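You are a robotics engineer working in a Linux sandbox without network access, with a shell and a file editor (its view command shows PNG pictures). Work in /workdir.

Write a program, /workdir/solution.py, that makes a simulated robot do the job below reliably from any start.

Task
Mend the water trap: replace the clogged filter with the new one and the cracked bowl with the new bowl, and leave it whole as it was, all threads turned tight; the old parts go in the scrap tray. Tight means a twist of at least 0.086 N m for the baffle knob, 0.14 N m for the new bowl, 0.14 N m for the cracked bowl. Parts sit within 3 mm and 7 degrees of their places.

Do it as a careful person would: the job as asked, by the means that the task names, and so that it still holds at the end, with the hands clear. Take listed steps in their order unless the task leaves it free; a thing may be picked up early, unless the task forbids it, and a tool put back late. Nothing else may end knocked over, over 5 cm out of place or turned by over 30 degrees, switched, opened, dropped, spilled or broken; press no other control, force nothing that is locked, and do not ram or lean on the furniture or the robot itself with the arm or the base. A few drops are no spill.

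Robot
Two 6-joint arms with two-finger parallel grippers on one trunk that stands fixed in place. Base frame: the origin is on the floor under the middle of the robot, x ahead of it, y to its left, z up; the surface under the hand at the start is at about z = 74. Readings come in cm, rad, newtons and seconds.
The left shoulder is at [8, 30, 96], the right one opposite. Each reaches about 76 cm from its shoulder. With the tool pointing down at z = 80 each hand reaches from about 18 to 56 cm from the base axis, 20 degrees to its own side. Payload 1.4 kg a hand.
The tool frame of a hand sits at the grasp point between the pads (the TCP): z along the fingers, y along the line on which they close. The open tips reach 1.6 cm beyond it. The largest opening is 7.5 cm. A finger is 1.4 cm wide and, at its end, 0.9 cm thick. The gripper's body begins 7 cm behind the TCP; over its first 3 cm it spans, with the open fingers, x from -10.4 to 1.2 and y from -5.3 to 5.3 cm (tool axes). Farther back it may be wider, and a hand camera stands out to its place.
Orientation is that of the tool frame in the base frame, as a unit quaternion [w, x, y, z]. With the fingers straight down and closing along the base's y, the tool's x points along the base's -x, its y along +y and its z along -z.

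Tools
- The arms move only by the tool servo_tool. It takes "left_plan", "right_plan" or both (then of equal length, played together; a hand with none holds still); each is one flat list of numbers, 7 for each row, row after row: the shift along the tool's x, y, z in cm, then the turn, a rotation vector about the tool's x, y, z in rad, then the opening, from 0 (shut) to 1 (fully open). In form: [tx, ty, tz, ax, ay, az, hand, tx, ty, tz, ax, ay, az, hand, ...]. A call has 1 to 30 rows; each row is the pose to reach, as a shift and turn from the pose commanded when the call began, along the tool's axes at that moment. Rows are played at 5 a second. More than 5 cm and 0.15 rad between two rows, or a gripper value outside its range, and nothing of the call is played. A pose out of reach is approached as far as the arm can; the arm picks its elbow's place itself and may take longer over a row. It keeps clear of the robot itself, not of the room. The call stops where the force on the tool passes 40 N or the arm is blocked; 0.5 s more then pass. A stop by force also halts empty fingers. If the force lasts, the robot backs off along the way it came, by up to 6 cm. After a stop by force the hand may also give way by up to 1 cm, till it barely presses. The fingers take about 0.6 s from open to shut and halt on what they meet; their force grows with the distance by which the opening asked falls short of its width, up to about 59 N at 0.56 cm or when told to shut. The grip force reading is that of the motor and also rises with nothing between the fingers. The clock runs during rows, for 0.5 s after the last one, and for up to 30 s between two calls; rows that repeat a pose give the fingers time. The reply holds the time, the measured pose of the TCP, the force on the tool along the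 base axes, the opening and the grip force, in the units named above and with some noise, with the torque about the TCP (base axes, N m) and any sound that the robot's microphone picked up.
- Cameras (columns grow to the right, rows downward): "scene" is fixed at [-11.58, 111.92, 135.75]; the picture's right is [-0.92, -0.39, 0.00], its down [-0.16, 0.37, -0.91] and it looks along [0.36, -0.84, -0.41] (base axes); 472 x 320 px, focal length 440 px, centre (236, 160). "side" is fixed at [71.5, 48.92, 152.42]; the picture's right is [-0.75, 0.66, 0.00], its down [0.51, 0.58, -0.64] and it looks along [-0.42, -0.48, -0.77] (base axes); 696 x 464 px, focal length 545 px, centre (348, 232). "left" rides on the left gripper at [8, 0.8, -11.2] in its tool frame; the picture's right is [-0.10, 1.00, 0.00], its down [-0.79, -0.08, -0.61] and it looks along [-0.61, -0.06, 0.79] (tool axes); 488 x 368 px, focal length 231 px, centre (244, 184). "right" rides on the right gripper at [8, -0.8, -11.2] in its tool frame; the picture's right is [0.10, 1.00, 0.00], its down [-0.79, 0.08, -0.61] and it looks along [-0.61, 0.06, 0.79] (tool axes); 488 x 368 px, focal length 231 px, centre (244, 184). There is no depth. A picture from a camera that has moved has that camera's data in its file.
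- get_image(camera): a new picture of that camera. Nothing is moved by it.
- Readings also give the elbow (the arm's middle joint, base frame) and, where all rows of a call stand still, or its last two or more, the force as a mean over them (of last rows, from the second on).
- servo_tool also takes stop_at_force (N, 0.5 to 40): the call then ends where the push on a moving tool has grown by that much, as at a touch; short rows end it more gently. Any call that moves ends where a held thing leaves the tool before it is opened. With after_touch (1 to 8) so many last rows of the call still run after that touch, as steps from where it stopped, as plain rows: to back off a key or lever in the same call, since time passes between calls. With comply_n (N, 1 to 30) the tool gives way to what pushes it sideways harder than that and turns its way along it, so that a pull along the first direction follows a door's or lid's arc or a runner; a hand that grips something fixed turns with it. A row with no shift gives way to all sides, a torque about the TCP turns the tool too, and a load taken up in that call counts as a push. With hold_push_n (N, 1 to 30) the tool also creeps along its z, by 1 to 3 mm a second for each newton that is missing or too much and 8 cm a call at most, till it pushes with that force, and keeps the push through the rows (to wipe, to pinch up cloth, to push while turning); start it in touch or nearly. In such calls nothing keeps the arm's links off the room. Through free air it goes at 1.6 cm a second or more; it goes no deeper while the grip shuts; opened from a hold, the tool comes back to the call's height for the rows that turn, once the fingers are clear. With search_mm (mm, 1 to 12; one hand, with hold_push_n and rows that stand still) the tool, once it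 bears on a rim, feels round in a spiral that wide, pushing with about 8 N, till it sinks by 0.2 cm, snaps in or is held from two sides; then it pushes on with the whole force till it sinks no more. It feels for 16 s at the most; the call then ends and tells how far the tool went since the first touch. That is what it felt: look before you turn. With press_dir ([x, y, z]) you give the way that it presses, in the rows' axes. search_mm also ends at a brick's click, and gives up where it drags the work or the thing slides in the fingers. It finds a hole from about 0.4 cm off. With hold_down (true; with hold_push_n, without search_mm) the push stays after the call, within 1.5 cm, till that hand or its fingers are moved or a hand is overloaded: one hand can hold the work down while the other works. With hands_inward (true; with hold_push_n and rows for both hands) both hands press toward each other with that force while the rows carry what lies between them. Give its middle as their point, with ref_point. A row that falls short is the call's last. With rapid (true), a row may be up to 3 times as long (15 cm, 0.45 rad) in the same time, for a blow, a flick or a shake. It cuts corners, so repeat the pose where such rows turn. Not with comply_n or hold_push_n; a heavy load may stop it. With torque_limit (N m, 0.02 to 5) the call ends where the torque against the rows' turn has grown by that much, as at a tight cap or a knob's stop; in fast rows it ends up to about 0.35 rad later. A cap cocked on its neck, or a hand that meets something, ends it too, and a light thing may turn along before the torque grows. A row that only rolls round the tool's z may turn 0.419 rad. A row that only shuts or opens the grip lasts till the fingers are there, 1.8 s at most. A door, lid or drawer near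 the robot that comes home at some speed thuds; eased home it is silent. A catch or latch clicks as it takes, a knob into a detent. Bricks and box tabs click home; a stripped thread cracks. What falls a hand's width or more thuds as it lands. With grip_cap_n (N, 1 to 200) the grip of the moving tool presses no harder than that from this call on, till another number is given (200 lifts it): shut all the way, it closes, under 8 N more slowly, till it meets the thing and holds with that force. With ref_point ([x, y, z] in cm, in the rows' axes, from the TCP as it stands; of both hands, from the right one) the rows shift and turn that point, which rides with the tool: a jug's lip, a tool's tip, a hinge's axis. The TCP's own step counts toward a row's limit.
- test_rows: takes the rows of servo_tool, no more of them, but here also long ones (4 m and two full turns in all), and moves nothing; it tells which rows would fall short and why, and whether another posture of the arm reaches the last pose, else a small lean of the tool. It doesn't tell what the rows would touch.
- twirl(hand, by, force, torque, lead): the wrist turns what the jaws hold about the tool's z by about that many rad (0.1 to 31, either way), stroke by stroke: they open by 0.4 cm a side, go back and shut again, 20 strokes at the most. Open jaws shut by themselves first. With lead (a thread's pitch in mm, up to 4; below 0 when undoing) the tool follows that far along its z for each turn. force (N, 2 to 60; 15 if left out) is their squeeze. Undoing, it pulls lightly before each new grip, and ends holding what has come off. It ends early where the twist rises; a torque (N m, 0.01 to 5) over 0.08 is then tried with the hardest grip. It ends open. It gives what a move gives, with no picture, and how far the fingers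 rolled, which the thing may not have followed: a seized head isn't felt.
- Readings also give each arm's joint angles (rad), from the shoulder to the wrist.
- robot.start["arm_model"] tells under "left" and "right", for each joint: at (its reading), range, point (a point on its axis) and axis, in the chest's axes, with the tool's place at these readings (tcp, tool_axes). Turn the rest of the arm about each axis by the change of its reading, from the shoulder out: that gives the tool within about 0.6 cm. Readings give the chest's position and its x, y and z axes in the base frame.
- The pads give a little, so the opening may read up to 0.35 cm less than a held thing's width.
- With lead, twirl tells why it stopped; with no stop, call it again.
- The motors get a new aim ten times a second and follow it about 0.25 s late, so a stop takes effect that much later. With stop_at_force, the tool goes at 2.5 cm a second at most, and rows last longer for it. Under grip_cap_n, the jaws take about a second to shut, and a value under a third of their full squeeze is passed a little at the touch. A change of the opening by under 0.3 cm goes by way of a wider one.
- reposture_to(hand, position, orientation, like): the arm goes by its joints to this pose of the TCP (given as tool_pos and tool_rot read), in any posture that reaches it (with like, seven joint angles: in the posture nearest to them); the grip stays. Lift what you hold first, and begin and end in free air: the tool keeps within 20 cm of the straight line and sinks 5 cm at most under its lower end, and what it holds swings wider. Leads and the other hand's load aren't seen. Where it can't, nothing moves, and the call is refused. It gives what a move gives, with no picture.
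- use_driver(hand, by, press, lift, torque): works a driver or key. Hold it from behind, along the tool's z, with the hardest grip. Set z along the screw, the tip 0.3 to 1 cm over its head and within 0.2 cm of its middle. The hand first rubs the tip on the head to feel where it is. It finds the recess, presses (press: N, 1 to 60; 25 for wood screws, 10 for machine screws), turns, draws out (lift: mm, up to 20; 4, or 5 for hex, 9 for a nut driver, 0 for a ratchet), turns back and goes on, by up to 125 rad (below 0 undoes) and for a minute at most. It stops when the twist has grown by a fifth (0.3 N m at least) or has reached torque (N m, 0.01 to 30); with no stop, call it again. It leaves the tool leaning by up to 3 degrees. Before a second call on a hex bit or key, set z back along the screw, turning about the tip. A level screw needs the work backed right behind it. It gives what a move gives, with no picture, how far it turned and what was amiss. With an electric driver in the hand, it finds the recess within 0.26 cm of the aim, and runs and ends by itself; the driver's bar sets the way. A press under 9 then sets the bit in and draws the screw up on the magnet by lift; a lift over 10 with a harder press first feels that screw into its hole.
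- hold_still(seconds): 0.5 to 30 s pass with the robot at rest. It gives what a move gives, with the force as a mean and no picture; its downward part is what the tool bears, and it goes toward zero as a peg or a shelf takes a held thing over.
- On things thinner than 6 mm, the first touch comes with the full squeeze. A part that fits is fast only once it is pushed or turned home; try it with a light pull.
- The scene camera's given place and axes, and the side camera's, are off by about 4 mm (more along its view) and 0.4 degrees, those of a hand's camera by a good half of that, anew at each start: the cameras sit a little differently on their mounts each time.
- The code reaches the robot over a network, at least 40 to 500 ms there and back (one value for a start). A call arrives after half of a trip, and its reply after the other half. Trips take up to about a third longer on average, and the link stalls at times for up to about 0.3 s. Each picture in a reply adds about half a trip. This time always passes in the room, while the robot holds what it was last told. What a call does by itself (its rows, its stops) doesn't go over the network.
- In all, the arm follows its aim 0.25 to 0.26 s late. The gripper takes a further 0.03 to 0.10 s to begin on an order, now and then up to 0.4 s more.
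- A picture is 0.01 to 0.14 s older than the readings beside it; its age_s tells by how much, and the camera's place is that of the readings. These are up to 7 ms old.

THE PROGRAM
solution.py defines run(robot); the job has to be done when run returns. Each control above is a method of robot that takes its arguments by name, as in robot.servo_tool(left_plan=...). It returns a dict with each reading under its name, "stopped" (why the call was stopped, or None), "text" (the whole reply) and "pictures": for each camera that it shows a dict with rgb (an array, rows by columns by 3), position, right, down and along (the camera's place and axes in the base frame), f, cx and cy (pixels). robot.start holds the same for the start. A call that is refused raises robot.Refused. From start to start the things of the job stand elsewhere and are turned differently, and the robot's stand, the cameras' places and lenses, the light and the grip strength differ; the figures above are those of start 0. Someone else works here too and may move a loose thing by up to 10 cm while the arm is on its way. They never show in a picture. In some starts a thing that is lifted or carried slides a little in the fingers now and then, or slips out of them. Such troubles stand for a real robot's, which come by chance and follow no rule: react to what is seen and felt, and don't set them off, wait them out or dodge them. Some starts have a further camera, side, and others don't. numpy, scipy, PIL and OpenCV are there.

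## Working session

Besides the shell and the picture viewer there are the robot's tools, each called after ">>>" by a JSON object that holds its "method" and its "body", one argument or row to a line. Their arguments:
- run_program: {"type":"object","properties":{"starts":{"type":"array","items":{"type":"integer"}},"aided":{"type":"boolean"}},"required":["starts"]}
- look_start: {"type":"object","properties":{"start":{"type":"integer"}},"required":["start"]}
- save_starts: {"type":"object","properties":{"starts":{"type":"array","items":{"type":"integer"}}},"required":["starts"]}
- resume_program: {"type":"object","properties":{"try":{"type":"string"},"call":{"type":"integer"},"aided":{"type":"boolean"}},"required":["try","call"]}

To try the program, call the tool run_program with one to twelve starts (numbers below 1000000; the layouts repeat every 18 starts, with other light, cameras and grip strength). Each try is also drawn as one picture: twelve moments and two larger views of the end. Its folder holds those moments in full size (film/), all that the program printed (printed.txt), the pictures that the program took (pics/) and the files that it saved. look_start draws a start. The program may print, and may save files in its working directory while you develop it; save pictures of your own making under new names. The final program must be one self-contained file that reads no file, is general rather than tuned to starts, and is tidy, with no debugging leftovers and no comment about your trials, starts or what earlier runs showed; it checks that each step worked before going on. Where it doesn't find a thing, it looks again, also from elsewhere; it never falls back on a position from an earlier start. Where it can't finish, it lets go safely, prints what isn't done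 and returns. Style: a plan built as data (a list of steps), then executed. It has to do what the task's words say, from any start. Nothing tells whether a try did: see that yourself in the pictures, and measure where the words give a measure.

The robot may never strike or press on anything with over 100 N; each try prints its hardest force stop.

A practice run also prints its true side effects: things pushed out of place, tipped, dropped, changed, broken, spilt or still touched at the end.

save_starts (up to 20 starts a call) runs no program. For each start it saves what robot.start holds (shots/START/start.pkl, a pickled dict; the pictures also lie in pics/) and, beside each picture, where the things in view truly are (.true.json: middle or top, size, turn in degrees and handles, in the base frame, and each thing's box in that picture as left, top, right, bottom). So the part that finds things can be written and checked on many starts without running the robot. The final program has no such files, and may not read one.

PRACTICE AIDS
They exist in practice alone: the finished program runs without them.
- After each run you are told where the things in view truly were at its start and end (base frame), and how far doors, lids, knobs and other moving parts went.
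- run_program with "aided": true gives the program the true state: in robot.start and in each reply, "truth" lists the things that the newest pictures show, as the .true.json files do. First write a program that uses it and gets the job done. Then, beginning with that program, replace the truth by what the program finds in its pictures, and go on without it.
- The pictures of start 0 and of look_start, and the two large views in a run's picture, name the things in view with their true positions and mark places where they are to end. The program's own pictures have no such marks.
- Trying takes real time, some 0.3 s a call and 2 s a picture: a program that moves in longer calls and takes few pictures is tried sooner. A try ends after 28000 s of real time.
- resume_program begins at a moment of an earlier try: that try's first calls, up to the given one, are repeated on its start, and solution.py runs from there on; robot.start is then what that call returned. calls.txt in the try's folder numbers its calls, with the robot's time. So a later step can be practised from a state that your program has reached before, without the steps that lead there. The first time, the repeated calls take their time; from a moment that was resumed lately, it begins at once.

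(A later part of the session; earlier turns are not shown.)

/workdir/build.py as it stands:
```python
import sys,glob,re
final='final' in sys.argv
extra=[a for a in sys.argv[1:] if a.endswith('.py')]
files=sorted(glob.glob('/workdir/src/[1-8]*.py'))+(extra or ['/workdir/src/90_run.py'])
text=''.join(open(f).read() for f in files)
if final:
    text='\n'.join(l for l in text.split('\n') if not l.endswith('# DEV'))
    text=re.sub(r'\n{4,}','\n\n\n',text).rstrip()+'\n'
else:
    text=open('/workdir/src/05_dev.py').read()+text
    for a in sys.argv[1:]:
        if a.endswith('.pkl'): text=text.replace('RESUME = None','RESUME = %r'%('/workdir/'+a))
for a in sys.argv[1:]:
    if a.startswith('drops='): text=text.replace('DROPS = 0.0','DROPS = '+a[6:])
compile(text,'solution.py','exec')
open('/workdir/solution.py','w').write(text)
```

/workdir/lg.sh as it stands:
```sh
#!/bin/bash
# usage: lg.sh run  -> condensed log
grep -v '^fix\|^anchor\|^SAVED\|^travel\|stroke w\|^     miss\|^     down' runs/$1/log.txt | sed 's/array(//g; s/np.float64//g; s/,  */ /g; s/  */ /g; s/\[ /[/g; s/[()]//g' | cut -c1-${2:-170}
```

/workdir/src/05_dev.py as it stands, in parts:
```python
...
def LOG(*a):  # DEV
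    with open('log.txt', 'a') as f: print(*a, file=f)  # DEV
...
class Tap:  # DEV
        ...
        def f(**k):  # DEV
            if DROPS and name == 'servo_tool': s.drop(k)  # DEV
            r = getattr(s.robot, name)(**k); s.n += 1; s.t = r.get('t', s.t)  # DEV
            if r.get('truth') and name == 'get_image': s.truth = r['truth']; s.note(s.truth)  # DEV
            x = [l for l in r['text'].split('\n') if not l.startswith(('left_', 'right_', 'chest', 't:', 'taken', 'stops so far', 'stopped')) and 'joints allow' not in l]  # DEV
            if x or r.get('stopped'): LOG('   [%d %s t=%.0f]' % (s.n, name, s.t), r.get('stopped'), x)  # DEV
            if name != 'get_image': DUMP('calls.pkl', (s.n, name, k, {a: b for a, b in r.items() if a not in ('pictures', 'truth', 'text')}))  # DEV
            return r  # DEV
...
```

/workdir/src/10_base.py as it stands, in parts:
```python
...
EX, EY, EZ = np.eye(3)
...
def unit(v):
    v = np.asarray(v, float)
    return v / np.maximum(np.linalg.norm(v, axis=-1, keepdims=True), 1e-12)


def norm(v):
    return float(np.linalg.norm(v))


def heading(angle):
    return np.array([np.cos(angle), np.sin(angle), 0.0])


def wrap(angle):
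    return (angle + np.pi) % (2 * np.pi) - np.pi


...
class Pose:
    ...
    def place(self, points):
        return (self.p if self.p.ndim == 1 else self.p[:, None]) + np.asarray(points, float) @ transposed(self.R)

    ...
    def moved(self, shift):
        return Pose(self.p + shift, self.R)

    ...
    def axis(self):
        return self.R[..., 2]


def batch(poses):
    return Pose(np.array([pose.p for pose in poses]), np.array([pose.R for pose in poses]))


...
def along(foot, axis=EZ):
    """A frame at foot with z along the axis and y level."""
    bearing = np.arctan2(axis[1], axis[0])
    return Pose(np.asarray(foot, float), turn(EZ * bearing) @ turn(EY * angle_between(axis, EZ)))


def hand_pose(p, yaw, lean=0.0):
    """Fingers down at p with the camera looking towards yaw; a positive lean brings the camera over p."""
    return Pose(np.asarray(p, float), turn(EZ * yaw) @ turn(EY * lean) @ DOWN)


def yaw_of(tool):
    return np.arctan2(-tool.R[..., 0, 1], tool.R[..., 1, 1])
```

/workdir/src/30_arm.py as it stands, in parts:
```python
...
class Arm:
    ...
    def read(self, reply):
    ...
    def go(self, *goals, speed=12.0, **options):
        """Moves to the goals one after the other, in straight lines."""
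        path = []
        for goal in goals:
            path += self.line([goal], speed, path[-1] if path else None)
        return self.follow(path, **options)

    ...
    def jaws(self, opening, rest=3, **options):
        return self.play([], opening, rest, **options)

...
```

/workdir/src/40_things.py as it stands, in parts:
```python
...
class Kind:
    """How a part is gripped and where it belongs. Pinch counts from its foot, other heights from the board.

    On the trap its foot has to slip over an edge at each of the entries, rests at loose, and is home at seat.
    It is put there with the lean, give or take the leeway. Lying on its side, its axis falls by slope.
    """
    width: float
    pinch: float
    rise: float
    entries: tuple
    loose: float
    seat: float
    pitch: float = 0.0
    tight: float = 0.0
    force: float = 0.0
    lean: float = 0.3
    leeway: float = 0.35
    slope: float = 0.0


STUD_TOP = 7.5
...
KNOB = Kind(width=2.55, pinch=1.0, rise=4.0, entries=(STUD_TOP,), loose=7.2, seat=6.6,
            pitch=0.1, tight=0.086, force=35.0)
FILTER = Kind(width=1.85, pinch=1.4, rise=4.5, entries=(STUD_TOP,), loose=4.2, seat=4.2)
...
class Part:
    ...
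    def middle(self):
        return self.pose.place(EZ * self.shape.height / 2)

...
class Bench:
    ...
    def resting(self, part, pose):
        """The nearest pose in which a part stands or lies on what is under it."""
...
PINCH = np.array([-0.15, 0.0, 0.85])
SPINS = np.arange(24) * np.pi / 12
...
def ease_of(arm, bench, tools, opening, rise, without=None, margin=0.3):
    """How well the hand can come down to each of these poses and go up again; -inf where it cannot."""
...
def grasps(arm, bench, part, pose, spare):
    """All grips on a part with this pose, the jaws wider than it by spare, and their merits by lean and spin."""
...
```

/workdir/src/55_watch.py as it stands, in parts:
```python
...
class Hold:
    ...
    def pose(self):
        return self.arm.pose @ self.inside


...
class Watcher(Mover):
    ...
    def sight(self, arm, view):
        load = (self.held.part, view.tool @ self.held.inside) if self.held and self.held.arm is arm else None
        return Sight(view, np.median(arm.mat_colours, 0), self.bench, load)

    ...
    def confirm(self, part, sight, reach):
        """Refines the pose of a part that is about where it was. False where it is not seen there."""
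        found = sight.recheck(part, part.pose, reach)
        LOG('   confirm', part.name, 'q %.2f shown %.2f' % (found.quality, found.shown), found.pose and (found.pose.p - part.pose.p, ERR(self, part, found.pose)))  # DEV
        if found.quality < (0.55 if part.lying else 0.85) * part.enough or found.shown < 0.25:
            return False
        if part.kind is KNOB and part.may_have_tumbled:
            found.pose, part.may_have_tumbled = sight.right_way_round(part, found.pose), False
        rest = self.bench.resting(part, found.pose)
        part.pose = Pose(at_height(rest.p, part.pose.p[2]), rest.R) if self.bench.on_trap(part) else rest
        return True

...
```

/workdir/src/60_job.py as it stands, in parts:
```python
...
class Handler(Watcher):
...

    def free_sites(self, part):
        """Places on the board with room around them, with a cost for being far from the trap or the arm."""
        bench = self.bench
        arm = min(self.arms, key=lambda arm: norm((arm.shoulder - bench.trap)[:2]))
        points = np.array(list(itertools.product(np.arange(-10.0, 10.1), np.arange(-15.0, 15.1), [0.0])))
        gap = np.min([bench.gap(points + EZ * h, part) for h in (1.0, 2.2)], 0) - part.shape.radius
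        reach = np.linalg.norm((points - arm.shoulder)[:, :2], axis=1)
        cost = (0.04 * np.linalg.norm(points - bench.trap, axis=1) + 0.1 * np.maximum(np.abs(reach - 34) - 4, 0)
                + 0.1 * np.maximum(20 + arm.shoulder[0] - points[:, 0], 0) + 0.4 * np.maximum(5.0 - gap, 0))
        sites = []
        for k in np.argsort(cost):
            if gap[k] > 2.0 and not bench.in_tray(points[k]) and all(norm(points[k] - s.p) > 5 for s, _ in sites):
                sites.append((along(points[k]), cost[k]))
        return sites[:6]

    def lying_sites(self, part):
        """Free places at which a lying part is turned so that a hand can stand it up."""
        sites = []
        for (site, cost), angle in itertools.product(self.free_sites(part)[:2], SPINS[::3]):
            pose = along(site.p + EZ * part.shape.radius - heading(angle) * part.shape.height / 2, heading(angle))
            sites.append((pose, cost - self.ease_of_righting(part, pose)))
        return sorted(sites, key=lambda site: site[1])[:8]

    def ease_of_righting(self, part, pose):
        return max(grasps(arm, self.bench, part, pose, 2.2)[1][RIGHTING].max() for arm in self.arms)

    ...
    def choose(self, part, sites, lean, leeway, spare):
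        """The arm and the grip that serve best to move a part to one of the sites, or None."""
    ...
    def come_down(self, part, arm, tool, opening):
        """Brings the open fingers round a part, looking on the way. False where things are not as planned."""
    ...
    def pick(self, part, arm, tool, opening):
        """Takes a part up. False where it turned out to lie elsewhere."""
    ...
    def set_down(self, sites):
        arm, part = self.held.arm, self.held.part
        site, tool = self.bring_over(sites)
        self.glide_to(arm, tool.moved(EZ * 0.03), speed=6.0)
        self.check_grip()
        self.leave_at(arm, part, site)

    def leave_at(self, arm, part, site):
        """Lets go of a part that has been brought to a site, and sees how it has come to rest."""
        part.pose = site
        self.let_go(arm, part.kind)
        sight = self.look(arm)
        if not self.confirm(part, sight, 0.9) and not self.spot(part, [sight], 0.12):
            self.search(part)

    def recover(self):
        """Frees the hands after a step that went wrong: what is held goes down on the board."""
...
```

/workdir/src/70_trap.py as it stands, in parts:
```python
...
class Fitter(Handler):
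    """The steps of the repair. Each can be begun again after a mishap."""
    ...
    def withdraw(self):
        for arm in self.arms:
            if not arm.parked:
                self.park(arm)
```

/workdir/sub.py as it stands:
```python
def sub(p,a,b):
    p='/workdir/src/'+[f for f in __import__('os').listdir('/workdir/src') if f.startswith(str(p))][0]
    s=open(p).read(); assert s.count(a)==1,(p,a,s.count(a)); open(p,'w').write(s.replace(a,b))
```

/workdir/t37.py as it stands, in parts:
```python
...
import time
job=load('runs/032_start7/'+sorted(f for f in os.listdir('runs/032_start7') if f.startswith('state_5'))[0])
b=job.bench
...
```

```bash
cd /workdir && python3 - <<'EOF'
from sub import sub
sub(40,'''LEANS = np.array([0.0, 0.3, 0.55, 0.7, 0.85, -0.3, -0.55, -0.75, -0.88, np.pi / 2, -np.pi / 2, 2.27, -2.3])
RIGHTING = np.isin(LEANS, (0.7, 0.85))''','''# Leans are against the part's axis; the larger ones serve for parts that lie or stand on their heads.
RIGHTING_LEAN = 0.7
LEANS = np.array([0.0, 0.3, 0.55, -0.3, -0.55, -0.75, -0.88, RIGHTING_LEAN, 0.85,
                  1.2, np.pi / 2, 1.87, 2.27, -1.27, -np.pi / 2, -1.95, -2.3])''')
sub(60,'[1][RIGHTING].max()','[1][LEANS == RIGHTING_LEAN].max()')
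sub(60,'itertools.product(self.free_sites(part)[:2], SPINS[::3])','itertools.product(self.free_sites(part)[:3], SPINS[::3])')
EOF
python3 t37.py
```

```text
baffle knob [-10.  11.   0.]
  up ['trap_ r 0.30->0.30 tip 0.00 m 3.0'] 1s
  head ['NONE'] 11s
  lie ['lying r 0.38->0.38 tip 0.00 m 3.0', 'free_ r 0.87->0.45 tip 0.25 m 1.0', 'trap_ r 0.30->0.30 tip 0.00 m 3.0'] 14s
  lie ['lying l 0.37->0.37 tip 0.00 m 2.9', 'free_ r 0.87->0.45 tip 0.25 m 1.0', 'trap_ r 0.00->0.00 tip 0.00 m 3.0'] 13s
  lie ['free_ l 0.87->0.45 tip 0.25 m 0.8', 'trap_ r 0.00->0.00 tip 0.00 m 3.0'] 3s
  lie ['free_ r 0.87->0.45 tip 0.25 m 1.0', 'trap_ r 0.30->0.30 tip 0.00 m 3.0'] 4s
  lie ['free_ r 0.87->0.45 tip 0.25 m 1.0', 'trap_ r 0.55->0.55 tip 0.00 m 3.0'] 3s
  lie ['lying r 0.37->0.37 tip 0.00 m 2.9', 'free_ r 0.87->0.45 tip 0.25 m 1.0', 'trap_ r 0.30->0.30 tip 0.00 m 3.0'] 16s
new filter [ 5. -1.  0.]
  up ['trap_ r 0.30->0.30 tip 0.00 m 2.6'] 1s
  head ['lying r 0.87->0.45 tip 0.25 m 0.1', 'lying r 0.00->0.00 tip 0.00 m 2.5', 'lying r 0.00->0.00 tip 0.00 m 2.5', 'lying r 0.00->0.00 tip 0.00 m 2.5', 'lying l 0.87->0.87 tip 0.00 m 2.8'] 78s
  lie ['lying r 0.38->0.38 tip 0.00 m 2.9', 'lying r 0.00->0.00 tip 0.00 m 2.5', 'lying r 0.37->0.37 tip 0.00 m 2.6', 'free_ r 0.72->0.60 tip 0.25 m 0.8', 'trap_ r 0.30->0.30 tip 0.00 m 2.6'] 47s
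  lie ['lying r 0.38->0.38 tip 0.00 m 2.9', 'lying l 0.87->0.87 tip 0.00 m 2.8', 'lying r 0.00->0.00 tip 0.00 m 2.5', 'lying r 0.37->0.37 tip 0.00 m 2.6', 'free_ r 0.72->0.60 tip 0.25 m 0.8'] 63s
  lie ['lying r 0.00->0.00 tip 0.00 m 2.5', 'lying l 0.87->0.87 tip 0.00 m 2.8', 'lying r 0.00->0.00 tip 0.00 m 2.5', 'lying r 0.38->0.38 tip 0.00 m 2.9', 'lying r 0.37->0.37 tip 0.00 m 2.6'] 75s
  lie ['free_ r 0.72->0.60 tip 0.25 m 0.8', 'trap_ r 0.00->0.00 tip 0.00 m 2.6'] 6s
  lie ['lying r 0.00->0.00 tip 0.00 m 2.5', 'lying l 0.87->0.87 tip 0.00 m 2.8', 'lying r 0.00->0.00 tip 0.00 m 2.9', 'lying r 0.00->0.00 tip 0.00 m 2.5', 'lying r 0.38->0.38 tip 0.00 m 2.9'] 73s
  lie ['free_ r 0.72->0.60 tip 0.25 m 0.8', 'trap_ r 0.00->0.00 tip 0.00 m 2.6'] 6s
new bowl [ 6. -1.  0.]
  up ['trap_ r 0.00->0.00 tip 0.00 m 3.0'] 1s
  head ['lying r 0.87->0.45 tip 0.25 m 0.7', 'trap_ l 0.87->0.70 tip 0.00 m 2.9'] 17s
  lie ['lying r 0.35->0.38 tip 0.00 m 2.9', 'trap_ l 0.87->0.70 tip 0.00 m 2.9'] 15s
  lie ['lying r 0.35->0.38 tip 0.00 m 2.9', 'trap_ l 0.87->0.70 tip 0.00 m 2.9'] 16s
  lie ['trap_ r 0.75->0.85 tip 0.00 m 3.0'] 1s
  lie ['trap_ r 0.75->0.85 tip 0.00 m 3.0'] 1s
  lie ['trap_ r 0.75->0.85 tip 0.00 m 3.0'] 1s
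  lie ['lying r 0.03->0.00 tip 0.00 m 2.7', 'trap_ r 0.72->0.85 tip 0.00 m 3.0'] 16s
```

```bash
cd /workdir && python3 - <<'EOF'
from sub import sub
sub(40,'''RIGHTING_LEAN = 0.7
LEANS = np.array([0.0, 0.3, 0.55, -0.3, -0.55, -0.75, -0.88, RIGHTING_LEAN, 0.85,
                  1.2, np.pi / 2, 1.87, 2.27, -1.27, -np.pi / 2, -1.95, -2.3])''','''LEANS = np.array([0.0, 0.3, 0.55, 0.7, 0.85, -0.3, -0.55, -0.75, -0.88,
                  1.2, np.pi / 2, 1.87, 2.27, -1.27, -np.pi / 2, -1.95, -2.3])''')
sub(40,'''Lying on its side, its axis falls by slope.
''','''Lying on its side, its axis falls by slope, and a
    grip with the righting lean can stand it up.
''')
sub(40,'''    slope: float = 0.0
''','''    slope: float = 0.0
    righting: float = 0.85
''')
sub(40,'pitch=0.1, tight=0.086, force=35.0)','pitch=0.1, tight=0.086, force=35.0, righting=0.7)')
sub(60,'''        bench = self.bench
        arm = min(self.arms, key=lambda arm: norm((arm.shoulder - bench.trap)[:2]))
''','''        bench, arm = self.bench, self.nearest_arm()
''')
sub(60,'''    def free_sites(self, part):''','''    def nearest_arm(self):
        return min(self.arms, key=lambda arm: norm((arm.shoulder - self.bench.trap)[:2]))

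    def free_sites(self, part):''')
sub(60,'''        """Free places at which a lying part is turned so that a hand can stand it up."""''','''        """Free places at which a part can be laid down, if it may be so that a hand can then stand it up."""''')
sub(60,'''            sites.append((pose, cost - self.ease_of_righting(part, pose)))
        return sorted(sites, key=lambda site: site[1])[:8]
''','''            sites.append((pose, cost - max(self.ease_of_righting(part, pose), -6.0)))
        return sorted(sites, key=lambda site: site[1])
''')
sub(60,'return max(grasps(arm, self.bench, part, pose, 2.2)[1][LEANS == RIGHTING_LEAN].max() for arm in self.arms)',
 'return grasps(self.nearest_arm(), self.bench, part, pose, 2.2)[1][LEANS == part.kind.righting].max()')
EOF
python3 t37.py; sed -i 's/032_start7/031_start2/g' t37.py; python3 t37.py
```

```text
baffle knob [-10.  11.   0.]
  up ['trap_ r 0.30->0.30 tip 0.00 m 3.0'] 1s
  head ['lying r 0.87->0.10 tip 0.60 m -2.1', 'free_ r 0.87->0.45 tip 0.25 m 1.0', 'trap_ r 0.30->0.30 tip 0.00 m 3.0'] 15s
  lie ['lying l 0.38->0.38 tip 0.00 m 2.8', 'free_ r 0.87->0.45 tip 0.25 m 1.0', 'trap_ r 0.00->0.00 tip 0.00 m 3.0'] 13s
  lie ['lying l 0.37->0.37 tip 0.00 m 2.9', 'free_ r 0.87->0.45 tip 0.25 m 1.0', 'trap_ r 0.00->0.00 tip 0.00 m 3.0'] 14s
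  lie ['free_ l 0.87->0.45 tip 0.25 m 0.8', 'trap_ r 0.30->0.30 tip 0.00 m 3.0'] 3s
  lie ['free_ r 0.87->0.45 tip 0.25 m 1.0', 'trap_ r 0.55->0.55 tip 0.00 m 3.0'] 3s
  lie ['free_ r 0.87->0.45 tip 0.25 m 1.0', 'trap_ r 0.30->0.30 tip 0.00 m 3.0'] 3s
  lie ['lying r 0.37->0.37 tip 0.00 m 2.9', 'free_ r 0.87->0.45 tip 0.25 m 1.0', 'trap_ r 0.55->0.55 tip 0.00 m 3.0'] 9s
new filter [ 5. -1.  0.]
  up ['trap_ r 0.30->0.30 tip 0.00 m 2.6'] 1s
  head ['lying r 0.87->0.10 tip 0.60 m -2.5', 'free_ r 0.72->0.60 tip 0.25 m 0.8', 'trap_ r 0.30->0.30 tip 0.00 m 2.6'] 13s
  lie ['lying r 0.38->0.13 tip 0.25 m 0.4', 'free_ r 0.72->0.60 tip 0.25 m 0.8', 'trap_ r 0.00->0.00 tip 0.00 m 2.6'] 11s
  lie ['lying r 0.38->0.13 tip 0.25 m 0.4', 'free_ r 0.72->0.60 tip 0.25 m 0.8', 'trap_ r 0.00->0.00 tip 0.00 m 2.6'] 12s
  lie ['lying r 0.00->0.00 tip 0.00 m 2.7', 'free_ r 0.72->0.60 tip 0.25 m 0.8', 'trap_ r 0.00->0.00 tip 0.00 m 2.6'] 12s
  lie ['free_ r 0.72->0.60 tip 0.25 m 0.8', 'trap_ r 0.30->0.30 tip 0.00 m 2.6'] 5s
  lie ['lying r 0.00->0.00 tip 0.00 m 2.7', 'free_ r 0.72->0.60 tip 0.25 m 0.8', 'trap_ r 0.55->0.55 tip 0.00 m 2.6'] 14s
  lie ['free_ r 0.72->0.60 tip 0.25 m 0.8', 'trap_ r 0.00->0.00 tip 0.00 m 2.6'] 5s
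new bowl [ 6. -1.  0.]
  up ['trap_ r 0.00->0.00 tip 0.00 m 3.0'] 1s
  head ['lying r 0.87->0.10 tip 0.60 m -2.5', 'trap_ r 0.72->0.85 tip 0.00 m 3.0'] 10s
  lie ['lying r 0.35->0.38 tip 0.00 m 2.7', 'trap_ r 0.72->0.85 tip 0.00 m 3.0'] 9s
  lie ['lying r 0.35->0.38 tip 0.00 m 2.7', 'trap_ r 0.69->0.88 tip 0.00 m 2.9'] 11s
  lie ['trap_ r 0.75->0.85 tip 0.00 m 3.0'] 1s
  lie ['trap_ r 0.75->0.85 tip 0.00 m 3.0'] 0s
  lie ['trap_ r 0.75->0.85 tip 0.00 m 3.0'] 0s
  lie ['lying r 0.03->0.00 tip 0.00 m 2.7', 'trap_ r 0.72->0.85 tip 0.00 m 3.0'] 9s
baffle knob [-10.  11.   0.]
  up ['trap_ l 0.30->0.30 tip 0.00 m 3.0'] 1s
  head ['lying l 0.87->0.45 tip 0.25 m 1.0', 'free_ l 0.87->0.45 tip 0.25 m 1.0', 'trap_ l 0.55->0.55 tip 0.00 m 3.0'] 10s
  lie ['lying r 0.30->0.30 tip 0.00 m 2.8', 'free_ r 0.87->0.45 tip 0.25 m 0.9', 'trap_ l 0.30->0.30 tip 0.00 m 3.0'] 10s
  lie ['free_ l 0.87->0.45 tip 0.25 m 1.0', 'trap_ l 0.55->0.55 tip 0.00 m 3.0'] 3s
  lie ['lying l 0.00->0.00 tip 0.00 m 3.0', 'free_ l 0.87->0.45 tip 0.25 m 1.0', 'trap_ l 0.55->0.55 tip 0.00 m 3.0'] 10s
  lie ['lying l 0.30->0.30 tip 0.00 m 3.0', 'free_ l 0.87->0.45 tip 0.25 m 1.0', 'trap_ l 0.30->0.30 tip 0.00 m 3.0'] 10s
  lie ['lying r 0.00->0.00 tip 0.00 m 2.6', 'free_ r 0.87->0.45 tip 0.25 m 0.9', 'trap_ r 0.30->0.30 tip 0.00 m 3.0'] 11s
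  lie ['lying r 0.37->0.37 tip 0.00 m 2.8', 'free_ r 0.87->0.45 tip 0.25 m 0.9', 'trap_ r 0.00->0.00 tip 0.00 m 2.9'] 11s
new filter [  9. -13.   0.]
  up ['trap_ r 0.30->0.30 tip 0.00 m 2.5'] 1s
  head ['lying r 0.87->0.10 tip 0.60 m -2.1', 'free_ r 0.87->0.45 tip 0.25 m 0.9', 'trap_ r 0.00->0.00 tip 0.00 m 2.6'] 14s
  lie ['lying r 0.00->0.00 tip 0.00 m 2.7', 'free_ r 0.87->0.45 tip 0.25 m 0.9', 'trap_ r 0.00->0.00 tip 0.00 m 2.6'] 9s
  lie ['free_ r 0.72->0.60 tip 0.25 m 0.8', 'trap_ r 0.00->0.00 tip 0.00 m 2.6'] 3s
  lie ['lying r 0.00->0.00 tip 0.00 m 2.9', 'free_ r 0.72->0.60 tip 0.25 m 0.8', 'trap_ r 0.30->0.30 tip 0.00 m 2.5'] 13s
  lie ['lying r 0.00->0.00 tip 0.00 m 2.9', 'free_ r 0.72->0.60 tip 0.25 m 0.8', 'trap_ r 0.00->0.00 tip 0.00 m 2.6'] 13s
  lie ['free_ r 0.72->0.60 tip 0.25 m 0.8', 'trap_ r 0.00->0.00 tip 0.00 m 2.6'] 5s
  lie ['lying r 0.00->0.00 tip 0.00 m 2.9', 'free_ r 0.72->0.60 tip 0.25 m 0.8', 'trap_ r 0.00->0.00 tip 0.00 m 2.6'] 13s
new bowl [ 6. -1.  0.]
  up ['trap_ l 0.00->0.00 tip 0.00 m 3.0'] 1s
  head ['lying l 0.84->0.73 tip 0.00 m 2.7', 'trap_ r 0.87->0.70 tip 0.00 m 2.7'] 13s
  lie ['lying l 0.35->0.38 tip 0.00 m 2.7', 'trap_ r 0.87->0.70 tip 0.00 m 2.7'] 9s
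  lie ['trap_ l 0.75->0.85 tip 0.00 m 2.8'] 1s
  lie ['trap_ l 0.75->0.85 tip 0.00 m 2.8'] 1s
  lie ['trap_ l 0.75->0.85 tip 0.00 m 2.8'] 1s
  lie ['trap_ r 0.75->0.85 tip 0.00 m 2.0'] 0s
  lie ['trap_ r 0.75->0.85 tip 0.00 m 2.0'] 0s
```

```bash
cd /workdir && python3 - <<'EOF'
from sub import sub
sub(40,'''    merit -= 8 * np.abs(np.repeat(tips, len(SPINS))) + 3 * drop + 0.1 * np.abs(wrap(yaw_of(tools) - arm.yaw))''',
'''    merit -= 40 * np.repeat(tips, len(SPINS)) ** 2 + 3 * drop + 0.1 * np.abs(wrap(yaw_of(tools) - arm.yaw))''')
EOF
cat > exp/e40.py <<'EOF'


def run(robot):
    robot = Tap(robot); f = Fitter(robot); b = f.bench; robot.job = f
    def step(a, *x):
        for _ in range(2):
            LOG('=====', getattr(a, '__name__', a), [y for y in x if isinstance(y, str)]); robot.step = a.__name__
            try: return a(*x)
            except Trouble as t: LOG('TROUBLE', t); print('trouble', t); f.recover()
        raise SystemExit
    def move(part, sites, leans):
        for spare in (2.2, 1.3):
            for lean in leans:
                c = f.choose(part, sites(part), lean, 0.01, spare)
                if c and f.pick(part, *c): f.set_down(sites); return True
        LOG('EXPERIMENT: no way'); return False
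    try:
        step(f.look_round); step(f.unscrew, 'cracked bowl'); step(f.scrap, 'cracked bowl'); step(f.unscrew, 'baffle knob'); step(f.set_aside, 'baffle knob')
        knob, flt = b.parts['baffle knob'], b.parts['new filter']
        def lying(part): return [(along(s.p + EZ * part.shape.radius - heading(a) * part.shape.height / 2, heading(a)), c) for s, c in f.free_sites(part)[:2] for a in SPINS[::2]]
        step(move, knob, lying, (-0.88, -0.75))
        tools = [(m, arm, t[k]) for arm in f.arms for t, ms in [grasps(arm, b, knob, knob.pose, 2.2)] for k, m in enumerate(ms.ravel()) if LEANS[k // 24] == -2.3 and np.isfinite(m)]
        LOG('head grips', len(tools))
        if tools:
            m, arm, tool = max(tools, key=lambda t: t[0])
            if f.pick(knob, arm, tool, 4.7): step(f.set_down, lambda part: [(along(s.p + EZ * 1.42, -EZ), c) for s, c in f.free_sites(part)])
        step(f.search, knob)
        step(f.scrap, 'clogged filter'); step(f.measure_stud)
        beside = lambda part: [(along(np.array([x, 1.5 - 1.2 * s, 0.95]), EY * s), 0.0) for s in (1, -1) for x in (3.0, 4.5, 6.0)] + [(along(np.array([-5 - 1.2 * s, y, 0.95]), EX * s), 0.0) for s in (1, -1) for y in (9.5, 11.0)]
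        step(move, flt, beside, (-0.88, -0.75, 0.55))
        if flt.lying:
            yaw = np.arctan2(flt.pose.axis[1], flt.pose.axis[0])
            shift = np.array([-0.3 - flt.middle[0], 0, 0]) if abs(flt.pose.axis[1]) > 0.7 else np.array([0, 6.2 - flt.middle[1], 0])
            cands = [(arm, t.moved(EZ * 0.1 - t.R @ PINCH)) for arm in f.arms for t in [hand_pose(flt.middle, yaw + s * np.pi / 2, l) for s in (1, -1) for l in (0, -0.3)]]
            ease = [min(ease_of(a, b, batch([t, t.moved(shift)]), 3.5, 4.5, flt, 0.1)) for a, t in cands]
            LOG('ease', ease)
            arm, tool = cands[int(np.argmax(ease))]
            if np.isfinite(max(ease)) and f.come_down(flt, arm, tool, 3.6):
                arm.jaws(0.0, grip_cap_n=15.0); s = arm.pose
                arm.go(s.moved(EZ * 0.4), s.moved(EZ * 0.4 + shift), s.moved(shift), speed=4.0); f.leave_at(arm, flt, flt.pose.moved(shift))
        step(f.search, flt)
        step(f.mount, 'new filter'); step(f.mount, 'baffle knob')
    except SystemExit:
        pass
    f.withdraw()
EOF
python3 build.py exp/e40.py
```

```text
(no output)
```

>>> {"method": "run_program", "body": {
  "starts": [13,15],
  "aided": true
}}

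```text
start 13: the program ran to its end; ended at 815 s after 350 calls; force stops 0; side effects: none; picture: runs/034_start13/film.png
truly, at the start (base frame, cm): new filter middle [28.2, 8.3, 76.2], turned 106.0 degrees; new bowl middle [26.9, 29.5, 77.6], turned -112.0 degrees; cracked bowl middle [35.5, 6.5, 81.6], turned -90.0 degrees; scrap tray top [36.0, -8.0, 75.4], turned -90.0 degrees; water trap head middle [35.0, 6.5, 78.7], turned -90.0 degrees; scrap tray middle [36.0, -8.0, 76.2], turned -90.0 degrees; repair board middle [40.5, 5.0, 75.0], turned -90.0 degrees; trap leaflet middle [70.1, 4.6, 87.3], turned -87.0 degrees
truly, at the end (base frame, cm): swirl vane middle [35.5, 6.5, 78.6], turned -91.0 degrees; new filter middle [35.5, 6.5, 80.4], turned 89.0 degrees; baffle knob middle [35.5, 6.5, 82.9], turned 44.0 degrees; new bowl middle [26.9, 29.5, 77.6], turned -112.0 degrees; clogged filter middle [39.1, -7.9, 76.6], turned -74.0 degrees; cracked bowl middle [32.2, -7.9, 79.0], turned 45.0 degrees; scrap tray top [36.0, -8.0, 75.4], turned -90.0 degrees; scrap tray middle [36.0, -8.0, 76.2], turned -90.0 degrees; water trap head middle [35.0, 6.5, 78.7], turned -90.0 degrees

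start 15: the program ran to its end; ended at 998 s after 448 calls; force stops 0; side effects: none; picture: runs/034_start15/film.png
truly, at the start (base frame, cm): new filter middle [39.9, -7.2, 76.2], turned 138.0 degrees; new bowl middle [34.8, 9.7, 78.6], turned 52.0 degrees; cracked bowl middle [30.5, -8.5, 81.6], turned -90.0 degrees; scrap tray top [31.0, -23.0, 75.4], turned -90.0 degrees; scrap tray middle [31.0, -23.0, 76.2], turned -90.0 degrees; water trap head middle [30.1, -8.5, 78.7], turned -90.0 degrees; repair board middle [35.5, -10.0, 75.0], turned -90.0 degrees; trap leaflet middle [68.9, -10.4, 87.3], turned -94.0 degrees
truly, at the end (base frame, cm): swirl vane middle [30.4, -8.5, 78.6], turned -91.0 degrees; new filter middle [30.4, -8.5, 80.4], turned -31.0 degrees; baffle knob middle [30.4, -8.5, 82.9], turned 149.0 degrees; new bowl middle [34.8, 9.7, 78.6], turned 52.0 degrees; clogged filter middle [28.5, -21.3, 76.6], turned -104.0 degrees; cracked bowl middle [34.8, -22.8, 79.0], turned 169.0 degrees; scrap tray top [31.1, -23.0, 75.4], turned -90.0 degrees; scrap tray middle [31.1, -23.0, 76.2], turned -90.0 degrees; water trap head middle [30.0, -8.5, 78.7], turned -90.0 degrees; repair board middle [35.5, -10.0, 75.0], turned -90.0 degrees
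trouble the left hand was stopped near [-3.1 11.   3. ]: None
```

```bash
cd /workdir; ./lg.sh 034_start13 150 | grep -v 'spot .* None None' | awk '/===== move/{p=1} p' | grep -v 'in hand' | head -50; echo; ./lg.sh 034_start15 150 | grep -v 'spot .* None None' | awk '/===== move/{p=1} p' | grep -v 'in hand' | head -130
```

```text
===== move []
choose baffle knob 2.42 'left' [-5.59 11.56 1.66] [0.67 0.39 -0.64] 2.2
no fix left pw 0.00
 confirm baffle knob q 0.83 shown 1.00 [0.22 0.08 0.07] 'E[0.27 0.12 0.06] t0'
no fix left pw 0.00
 confirm baffle knob q 0.83 shown 1.00 [0.17 0.04 0.05] 'E[0.43 0.15 0.04] t0'
no fix left pw 0.00
 confirm baffle knob q 0.50 shown 1.00 [1.42 0.83 -0.18] 'E[1.87 0.99 -0.19] t0'
 at the part miss [1.51 0.85 -0.04]
choose baffle knob 2.91 'left' [-3.79 12.71 1.77] [0.66 0.18 -0.73] 2.2
 confirm baffle knob q 0.14 shown 1.00 [-1.06 -0.83 0.1 ] 'E[0.81 0.16 0.09] t0'
spot baffle knob 0.44 [-5.03 11.94 0.06] [-0.01 0. 1. ] E[-0.03 0.04 0.06] t0
choose baffle knob 2.48 'left' [-5.68 11.57 1.66] [0.67 0.39 -0.64] 1.3
no fix left pw 0.00
 confirm baffle knob q 0.84 shown 1.00 [0.26 0. 0.08] 'E[0.22 0.05 0.08] t0'
 boss 0.005 averted
no fix left pw 0.00
 confirm baffle knob q 0.85 shown 1.00 [0.08 0.14 0.05] 'E[0.29 0.18 0.05] t0'
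no fix left pw 0.00
 confirm baffle knob q 0.48 shown 1.00 [1.06 0.61 -0.13] 'E[1.37 0.8 -0.13] t0'
 at the part miss [1.09 0.48 -0.02]
choose baffle knob 2.99 'left' [-4.23 12.36 1.77] [0.59 0.34 -0.73] 1.3
 confirm baffle knob q 0.16 shown 1.00 [-0.63 -0.38 0.15] 'E[0.74 0.42 0.15] t0'
spot baffle knob 0.38 [-4.97 11.95 0.03] [-0.01 -0. 1. ] E[0.02 0.04 0.02] t0
EXPERIMENT: no way
head grips 0
===== search []
search baffle knob [-4.98 11.94 0.69]
spot baffle knob 0.54 [-4.93 11.94 0.02] [0. 0. 1.] E[0.07 0.05 0.02] t0
===== scrap ['clogged filter']
choose clogged filter 6.38 'left' [-5.3 1.77 6.37] [0.21 -0.21 -0.96] 2.2
 confirm clogged filter q 0.81 shown 0.95 [0.02 0.05 0.03] 'E[-0.01 0.03 0.03] t0'
 confirm clogged filter q 0.79 shown 0.92 [0. 0.01 0.02] 'E[-0. 0.04 0.02] t0'
 confirm clogged filter q 0.84 shown 0.92 [-0.1 0.11 0.1 ] 'E[-0.1 0.14 0.1 ] t0'
 at the part miss [-0.18 0.16 -0.05]
 gripped clogged filter 1.78
 confirm clogged filter q 0.64 shown 0.91 [0.02 -0.09 0.05] 'E[-0.06 0.06 0.05] t0'
 confirm scrap tray q 0.79 shown 0.61 [0.37 -0.12 -0.27] 'E[0.31 0.04 -0.27] t0'
 confirm clogged filter q 0.82 shown 1.00 [0.64 -0.08 -0.05] 'E[0.05 -0.08 -0.05] t0'
===== measure_stud []
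 gauge trap head q 0.62 shown 2.00 [0.01 -0.01 -0.03] [0. -0.01] 'E[0.44 -0.04 0.02] t0'
===== move []
choose new filter 2.71 'left' [-12.15 4.02 1.94] [-0.2 -0.74 -0.64] 2.2
no fix left pw 0.00
 confirm new filter q 0.84 shown 1.00 [-0.16 -0.31 0.02] 'E[-0.19 -0.3 0.02] t0'
no fix left pw 0.00
 confirm new filter q 0.62 shown 1.00 [0.06 0.09 0.11] 'E[-0.13 -0.2 0.11] t0'
no fix left pw 0.00
 confirm new filter q 0.47 shown 1.00 [-0.19 -0.43 0.06] 'E[-0.34 -0.65 0.06] t0'
 at the part miss [0.14 -0.18 0.03]

===== move []
choose baffle knob 0.23 'left' [-8.53 12.65 1.66] [-0.39 -0.67 -0.64] 2.2
 confirm baffle knob q 0.83 shown 1.00 [-0.04 -0.02 -0.03] 'E[-0.04 -0.02 -0.03] t0'
no fix left pw 0.00
 confirm baffle knob q 0.76 shown 1.00 [-0.11 -0.1 -0.08] 'E[-0.15 -0.11 -0.08] t0'
no fix left pw 0.00
 confirm baffle knob q 0.68 shown 1.00 [-0.11 -0.38 0.02] 'E[-0.26 -0.48 0.01] t0'
 at the part miss [-0.08 -0.4 -0.04]
no fix left pw 0.00
 gripped baffle knob 2.45
 confirm baffle knob q 0.76 shown 0.97 [-0.45 -0.57 -0.09] 'E[-0.64 -1.11 -0.1 ] t0'
 [181 servo_tool t=499] None ["left hand out of reach approached as far as the arm can: row 3 row 3: the arm would meet the robot's body; short by 0.6
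TROUBLE the left hand was stopped near [-3.1 11. 3. ]: None
SLID? baffle knob sunk 0.60 tipped 0.67 [-0.03 0.02 -0.2 0.03 -0.02 -0. ] 'E[-0.07 -0.48 -0.13] t2'
no fix left pw 0.00
SLID? baffle knob sunk 0.72 tipped 0.74 [-0.01 -0.01 -0.15 -0.02 0.02 -0. ] 'E[-0.2 -0.45 -0.06] t2'
no fix left pw 0.00
no fix left pw 0.00
 confirm baffle knob q 0.77 shown 1.00 [0.02 0.12 0.05] 'E[-0.08 -0.37 0.05] t0'
===== move []
choose baffle knob -inf None
choose baffle knob 1.72 'left' [7.68 -3.27 1.77] [0.34 -0.59 -0.73] 2.2
 confirm baffle knob q 0.81 shown 1.00 [0.17 0.39 0.01] 'E[0.09 0.02 0.01] t0'
 confirm baffle knob q 0.85 shown 1.00 [-0.01 0.01 0. ] 'E[0.08 0.03 -0. ] t0'
 confirm baffle knob q 0.51 shown 0.86 [0.01 0.02 0.02] 'E[0.08 0.05 0.02] t0'
 at the part miss [0.21 0.29 0.05]
 gripped baffle knob 2.53
 confirm baffle knob q 0.32 shown 0.84 [-0.02 0.07 0.07] 'E[-0.03 0.06 0.07] t0'
 confirm baffle knob q 0.85 shown 1.00 [-0.54 0.32 0.06] 'E[0.06 0.02 0.04] t90'
head grips 0
===== search []
search baffle knob [-2.54 11.32 1.28]
spot baffle knob 0.62 [-1.83 11.29 1.28] [-1. -0. 0.01] E[0.07 -0.02 -0.02] t90
===== scrap ['clogged filter']
choose clogged filter 5.88 'left' [-5.17 2.1 6.25] [0.14 -0.5 -0.85] 2.2
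 confirm clogged filter q 0.85 shown 0.92 [-0. -0.09 -0.01] 'E[0.07 -0.05 -0.01] t0'
 confirm clogged filter q 0.67 shown 0.92 [-0.03 0.33 0.12] 'E[0.04 0.27 0.12] t0'
 confirm clogged filter q 0.71 shown 0.92 [0.05 -0.49 -0.1 ] 'E[0.1 -0.22 -0.1 ] t0'
 at the part miss [0.09 -0.34 -0.15]
 at the part miss [-0.11 -0.06 -0.29]
 gripped clogged filter 1.79
 confirm clogged filter q 0.70 shown 0.94 [-0.06 0.01 -0.08] 'E[0.06 -0.18 -0.08] t0'
 confirm scrap tray q 0.85 shown 0.78 [0.09 -0.26 -0.07] 'E[-0.03 -0.13 -0.07] t0'
 confirm clogged filter q 0.93 shown 1.00 [0.1 -0.12 -0.12] 'E[0. -0.23 -0.12] t0'
===== measure_stud []
 gauge trap head q 0.65 shown 2.00 [0.04 0.05 0.06] [-0.01 -0.01] 'E[0.42 0.02 0.11] t0'
===== move []
choose new filter 2.31 'right' [4.62 2.09 1.94] [-0.2 0.74 -0.64] 2.2
 confirm new filter q 0.91 shown 1.00 [-0.08 0.24 -0.17] 'E[-0.05 0.25 -0.17] t0'
no fix right pw 0.00
 confirm new filter q 0.82 shown 1.00 [0.06 -0.03 -0.02] 'E[0.01 0.2 -0.02] t0'
no fix right pw 0.00
 confirm new filter q 0.51 shown 1.00 [-0.19 0.48 -0.05] 'E[-0.2 0.72 -0.05] t0'
 at the part miss [0. 0.52 -0.02]
no fix right pw 0.00
 gripped new filter 1.81
 confirm new filter q 0.45 shown 0.83 [0.23 -0.04 -0.04] 'E[0.12 0.67 -0.04] t1'
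SLID? new filter sunk 0.42 tipped 0.48 [0.01 -0.03 0.49 -0.01 -0. 0.01] 'E[0.3 0.02 -0.3 ] t75'
 confirm new filter q 0.69 shown 1.00 [0.29 -0.17 0.04] 'E[0.04 0.03 0.12] t90'
ease [-inf -inf 2.288344999234038 -inf -inf -inf -inf -inf]
 confirm new filter q 0.83 shown 1.00 [-0.01 0. 0.03] 'E[0.03 0.03 0.1 ] t90'
 confirm new filter q 0.35 shown 1.00 [0. -0.01 0.06] 'E[0.02 0.02 0.11] t90'
 confirm new filter q 0.38 shown 1.00 [-0.08 -0.03 0.12] 'E[-0.03 -0.02 0.16] t90'
 at the part miss [0.04 0.1 -0.14]
 confirm new filter q 0.70 shown 0.77 [0.65 -0.2 0.17] 'E[-0.02 -0.02 0.1 ] t90'
===== search []
search new filter [0.28 1.08 0.95]
spot new filter 0.16 [0.28 0.03 0.86] [0.04 1. 0.01] E[0.03 0.13 -0.12] t90
===== mount ['new filter']
choose new filter -inf None
choose new filter -inf None
choose new filter -inf None
choose new filter -inf None
choose new filter -inf None
choose new filter -inf None
draw out new filter 2.7700694238869743 2.7197215214438013 [3.5 0. 0. ]
 confirm new filter q 0.74 shown 0.79 [0.03 -0.11 0.03] 'E[0.06 0.01 -0.02] t90'
 confirm new filter q 0.53 shown 0.63 [0. 0.01 0.03] 'E[0.03 0.03 0.01] t90'
 confirm new filter q 0.24 shown 0.52 [-0.47 -0.01 0.04] 'E[-0.45 0.02 -0.01] t90'
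choose new filter -inf None
choose new filter -inf None
choose new filter -inf None
choose new filter -inf None
choose new filter -inf None
choose new filter -inf None
draw out new filter 2.703235670558108 2.7834769326346525 [3.5 0. 0. ]
 confirm new filter q 0.71 shown 0.81 [-0. -0.02 0.03] 'E[0.06 0.01 -0.01] t90'
 confirm new filter q 0.57 shown 0.75 [-0.07 -0.05 0.2 ] 'E[-0. -0.04 0.11] t90'
 confirm new filter q 0.41 shown 0.69 [0.04 0.01 0.11] 'E[0.04 -0.03 0.03] t90'
 at the part miss [0.25 -0.07 -0.13]
 confirm new filter q 0.64 shown 1.00 [-0.08 0.09 0.14] 'E[-0.03 -0.03 0.08] t90'
choose new filter -inf None
choose new filter 0.94 'left' [3.81 2.11 1.73] [-0.03 -0.76 -0.64] 2.2
 confirm new filter q 0.77 shown 0.91 [0.02 -0.09 -0.07] 'E[-0.02 -0.13 -0.12] t90'
no fix left pw 0.00
 confirm new filter q 0.60 shown 1.00 [-0.05 -0.02 -0.02] 'E[-0.07 -0.14 -0.08] t90'
no fix left pw 0.00
 confirm new filter q 0.37 shown 1.00 [-0.33 -0.15 -0.06] 'E[-0.25 -0.3 -0.09] t90'
 at the part miss [-0.02 -0.1 0.04]
no fix left pw 0.00
 gripped new filter 1.78
 confirm new filter q 0.36 shown 0.82 [-0.31 0.16 -0.21] 'E[-0.23 -0.16 -0.07] t90'
no fix left pw 0.00
 confirm new filter q 1.00 shown 1.00 [-0.32 -0.31 -0.01] 'E[-0.01 -0.08 -0.01] t0'
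choose new filter 5.29 'left' [4.74 -2.19 2.26] [-0.15 -0.26 -0.96] 2.2
 confirm new filter q 0.85 shown 1.00 [0.03 0.05 -0.01] 'E[0. -0.04 -0.01] t0'
 confirm new filter q 0.80 shown 1.00 [0.01 -0.01 0.02] 'E[0. -0.06 0.02] t0'
 confirm new filter q 0.78 shown 1.00 [-0.01 0.01 0.02] 'E[-0.01 -0.06 0.02] t0'
 at the part miss [-0.15 0.06 0.12]
 gripped new filter 1.8
 confirm new filter q 0.72 shown 1.00 [0.05 -0.01 -0.04] 'E[0.09 -0.06 -0.04] t0'
 dipped [-0.12 0.08 -0.29]
 gauge new filter q 0.78 shown 1.90 [-0.03 -0.03 4.17] [0. 0.] 'E[-0.02 -0.03 -0.03] t0'
===== mount ['baffle knob']
choose baffle knob -inf None
choose baffle knob -inf None
choose baffle knob 7.22 'right' [-2.98 11.28 2.13] [-0. 0. -1.] 2.2
 confirm baffle knob q 0.80 shown 1.00 [0. 0.04 0. ] 'E[0.07 0.02 -0.03] t90'
 boss 0.000 averted
 confirm baffle knob q 0.86 shown 1.00 [0. -0.05 0.05] 'E[0.08 -0.03 0.02] t90'
 confirm baffle knob q 0.88 shown 1.00 [-0.01 0.05 0.08] 'E[0.07 0.03 0.03] t90'
 at the part miss [-0.06 0.11 -0.16]
 gripped baffle knob 2.46
 confirm baffle knob q 0.77 shown 1.00 [0.09 0.07 -0.03] 'E[0.06 0.03 -0.14] t89'
 confirm baffle knob q 0.84 shown 1.00 [-0.17 -0.17 -0.01] 'E[0.03 -0. -0.03] t90'
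choose baffle knob -inf None
choose baffle knob 1.97 'right' [3.78 -1.25 1.81] [0.76 0.03 -0.64] 2.2
 confirm baffle knob q 0.81 shown 1.00 [0.06 0.02 -0.01] 'E[0.09 0.02 -0.04] t90'
no fix right pw 0.00
 confirm baffle knob q 0.70 shown 0.99 [0.11 0.1 -0.11] 'E[0.2 0.09 -0.1 ] t90'
```

```bash
cd /workdir && python3 - <<'EOF'
from sub import sub
sub(55,'''        rest = self.bench.resting(part, found.pose)
        part.pose = Pose''','''        ray = unit(sight.view.pose.p - part.middle)
        if ray[2] < 0.37:  # so flat a view tells nothing of the distance
            found.pose = found.pose.moved(ray * (ray @ (part.middle - found.pose.place(EZ * part.shape.height / 2))))
        rest = self.bench.resting(part, found.pose)
        part.pose = Pose''')
s=open('exp/e40.py').read()
a=s.index("        def lying(part)"); b=s.index("        tools = [(m, arm")
s=s[:a]+'''        def lying(part):
            out = []
            for s, c in f.free_sites(part)[:3]:
                for a in SPINS[::2]:
                    pose = along(s.p + EZ * part.shape.radius - heading(a) * part.shape.height / 2, heading(a))
                    if np.isfinite(grasps(f.nearest_arm(), b, part, pose, 2.2)[1][-1].max()): out.append((pose, c))
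            return out
        for _ in range(3):
            if knob.pose is not None and knob.upright: step(move, knob, lying, (-0.75, -0.88))
'''+s[b:]
a=s.index("        beside = "); b=s.index("        step(f.mount, 'new filter')")
s=s[:a]+s[b:]
s=s.replace("step(f.mount, 'baffle knob')","step(f.mount, 'baffle knob'); step(f.screw_on, 'baffle knob')")
open('exp/e40.py','w').write(s)
EOF
python3 build.py exp/e40.py
```

```text
(no output)
```

>>> {"method": "run_program", "body": {
  "starts": [17,14],
  "aided": true
}}

```text
start 17: the program ran to its end; ended at 1306 s after 468 calls; force stops 0; side effects: none; picture: runs/035_start17/film.png
truly, at the start (base frame, cm): new filter middle [53.2, 1.2, 76.2], turned 135.0 degrees; new bowl middle [39.2, 14.2, 78.6], turned -131.0 degrees; cracked bowl middle [40.5, -3.5, 81.6], turned -90.0 degrees; scrap tray top [41.0, -18.0, 75.4], turned -90.0 degrees; scrap tray middle [41.0, -18.0, 76.2], turned -90.0 degrees; water trap head middle [40.1, -3.5, 78.7], turned -90.0 degrees; repair board middle [45.5, -5.0, 75.0], turned -90.0 degrees
truly, at the end (base frame, cm): swirl vane middle [40.5, -3.5, 78.6], turned -92.0 degrees; new filter middle [40.5, -3.5, 80.4], turned 102.0 degrees; baffle knob middle [40.5, -3.5, 82.3], turned 15.0 degrees; new bowl middle [39.2, 14.2, 78.6], turned -131.0 degrees; clogged filter middle [38.6, -18.0, 76.6], turned -15.0 degrees; cracked bowl middle [44.8, -17.9, 79.0], turned 160.0 degrees; scrap tray top [41.0, -18.0, 75.4], turned -90.0 degrees; scrap tray middle [41.0, -18.0, 76.2], turned -90.0 degrees
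trouble neither hand can take the new filter where it is

start 14: the program ran to its end; ended at 1163 s after 443 calls; force stops 0; side effects: none; picture: runs/035_start14/film.png
truly, at the start (base frame, cm): new filter middle [21.6, 27.6, 75.2], turned -87.0 degrees; new bowl middle [28.7, 23.0, 78.6], turned 38.0 degrees; cracked bowl middle [30.5, 6.5, 81.6], turned -90.0 degrees; scrap tray top [31.0, -8.0, 75.4], turned -90.0 degrees; water trap head middle [30.0, 6.5, 78.7], turned -90.0 degrees; scrap tray middle [31.0, -8.0, 76.2], turned -90.0 degrees; repair board middle [35.5, 5.0, 75.0], turned -90.0 degrees; trap leaflet middle [66.8, 4.8, 87.3], turned -86.0 degrees
truly, at the end (base frame, cm): swirl vane middle [30.5, 6.5, 78.6], turned -91.0 degrees; new filter middle [30.5, 6.5, 80.4], turned -87.0 degrees; baffle knob middle [30.5, 6.5, 82.3], turned 16.0 degrees; new bowl middle [28.7, 23.0, 78.6], turned 38.0 degrees; clogged filter middle [28.7, -9.4, 76.6], turned -134.0 degrees; cracked bowl middle [35.9, -7.3, 79.0], turned 58.0 degrees; scrap tray top [31.0, -8.0, 75.4], turned -90.0 degrees; scrap tray middle [31.0, -8.0, 76.2], turned -90.0 degrees; water trap head middle [30.1, 6.5, 78.7], turned -91.0 degrees
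```

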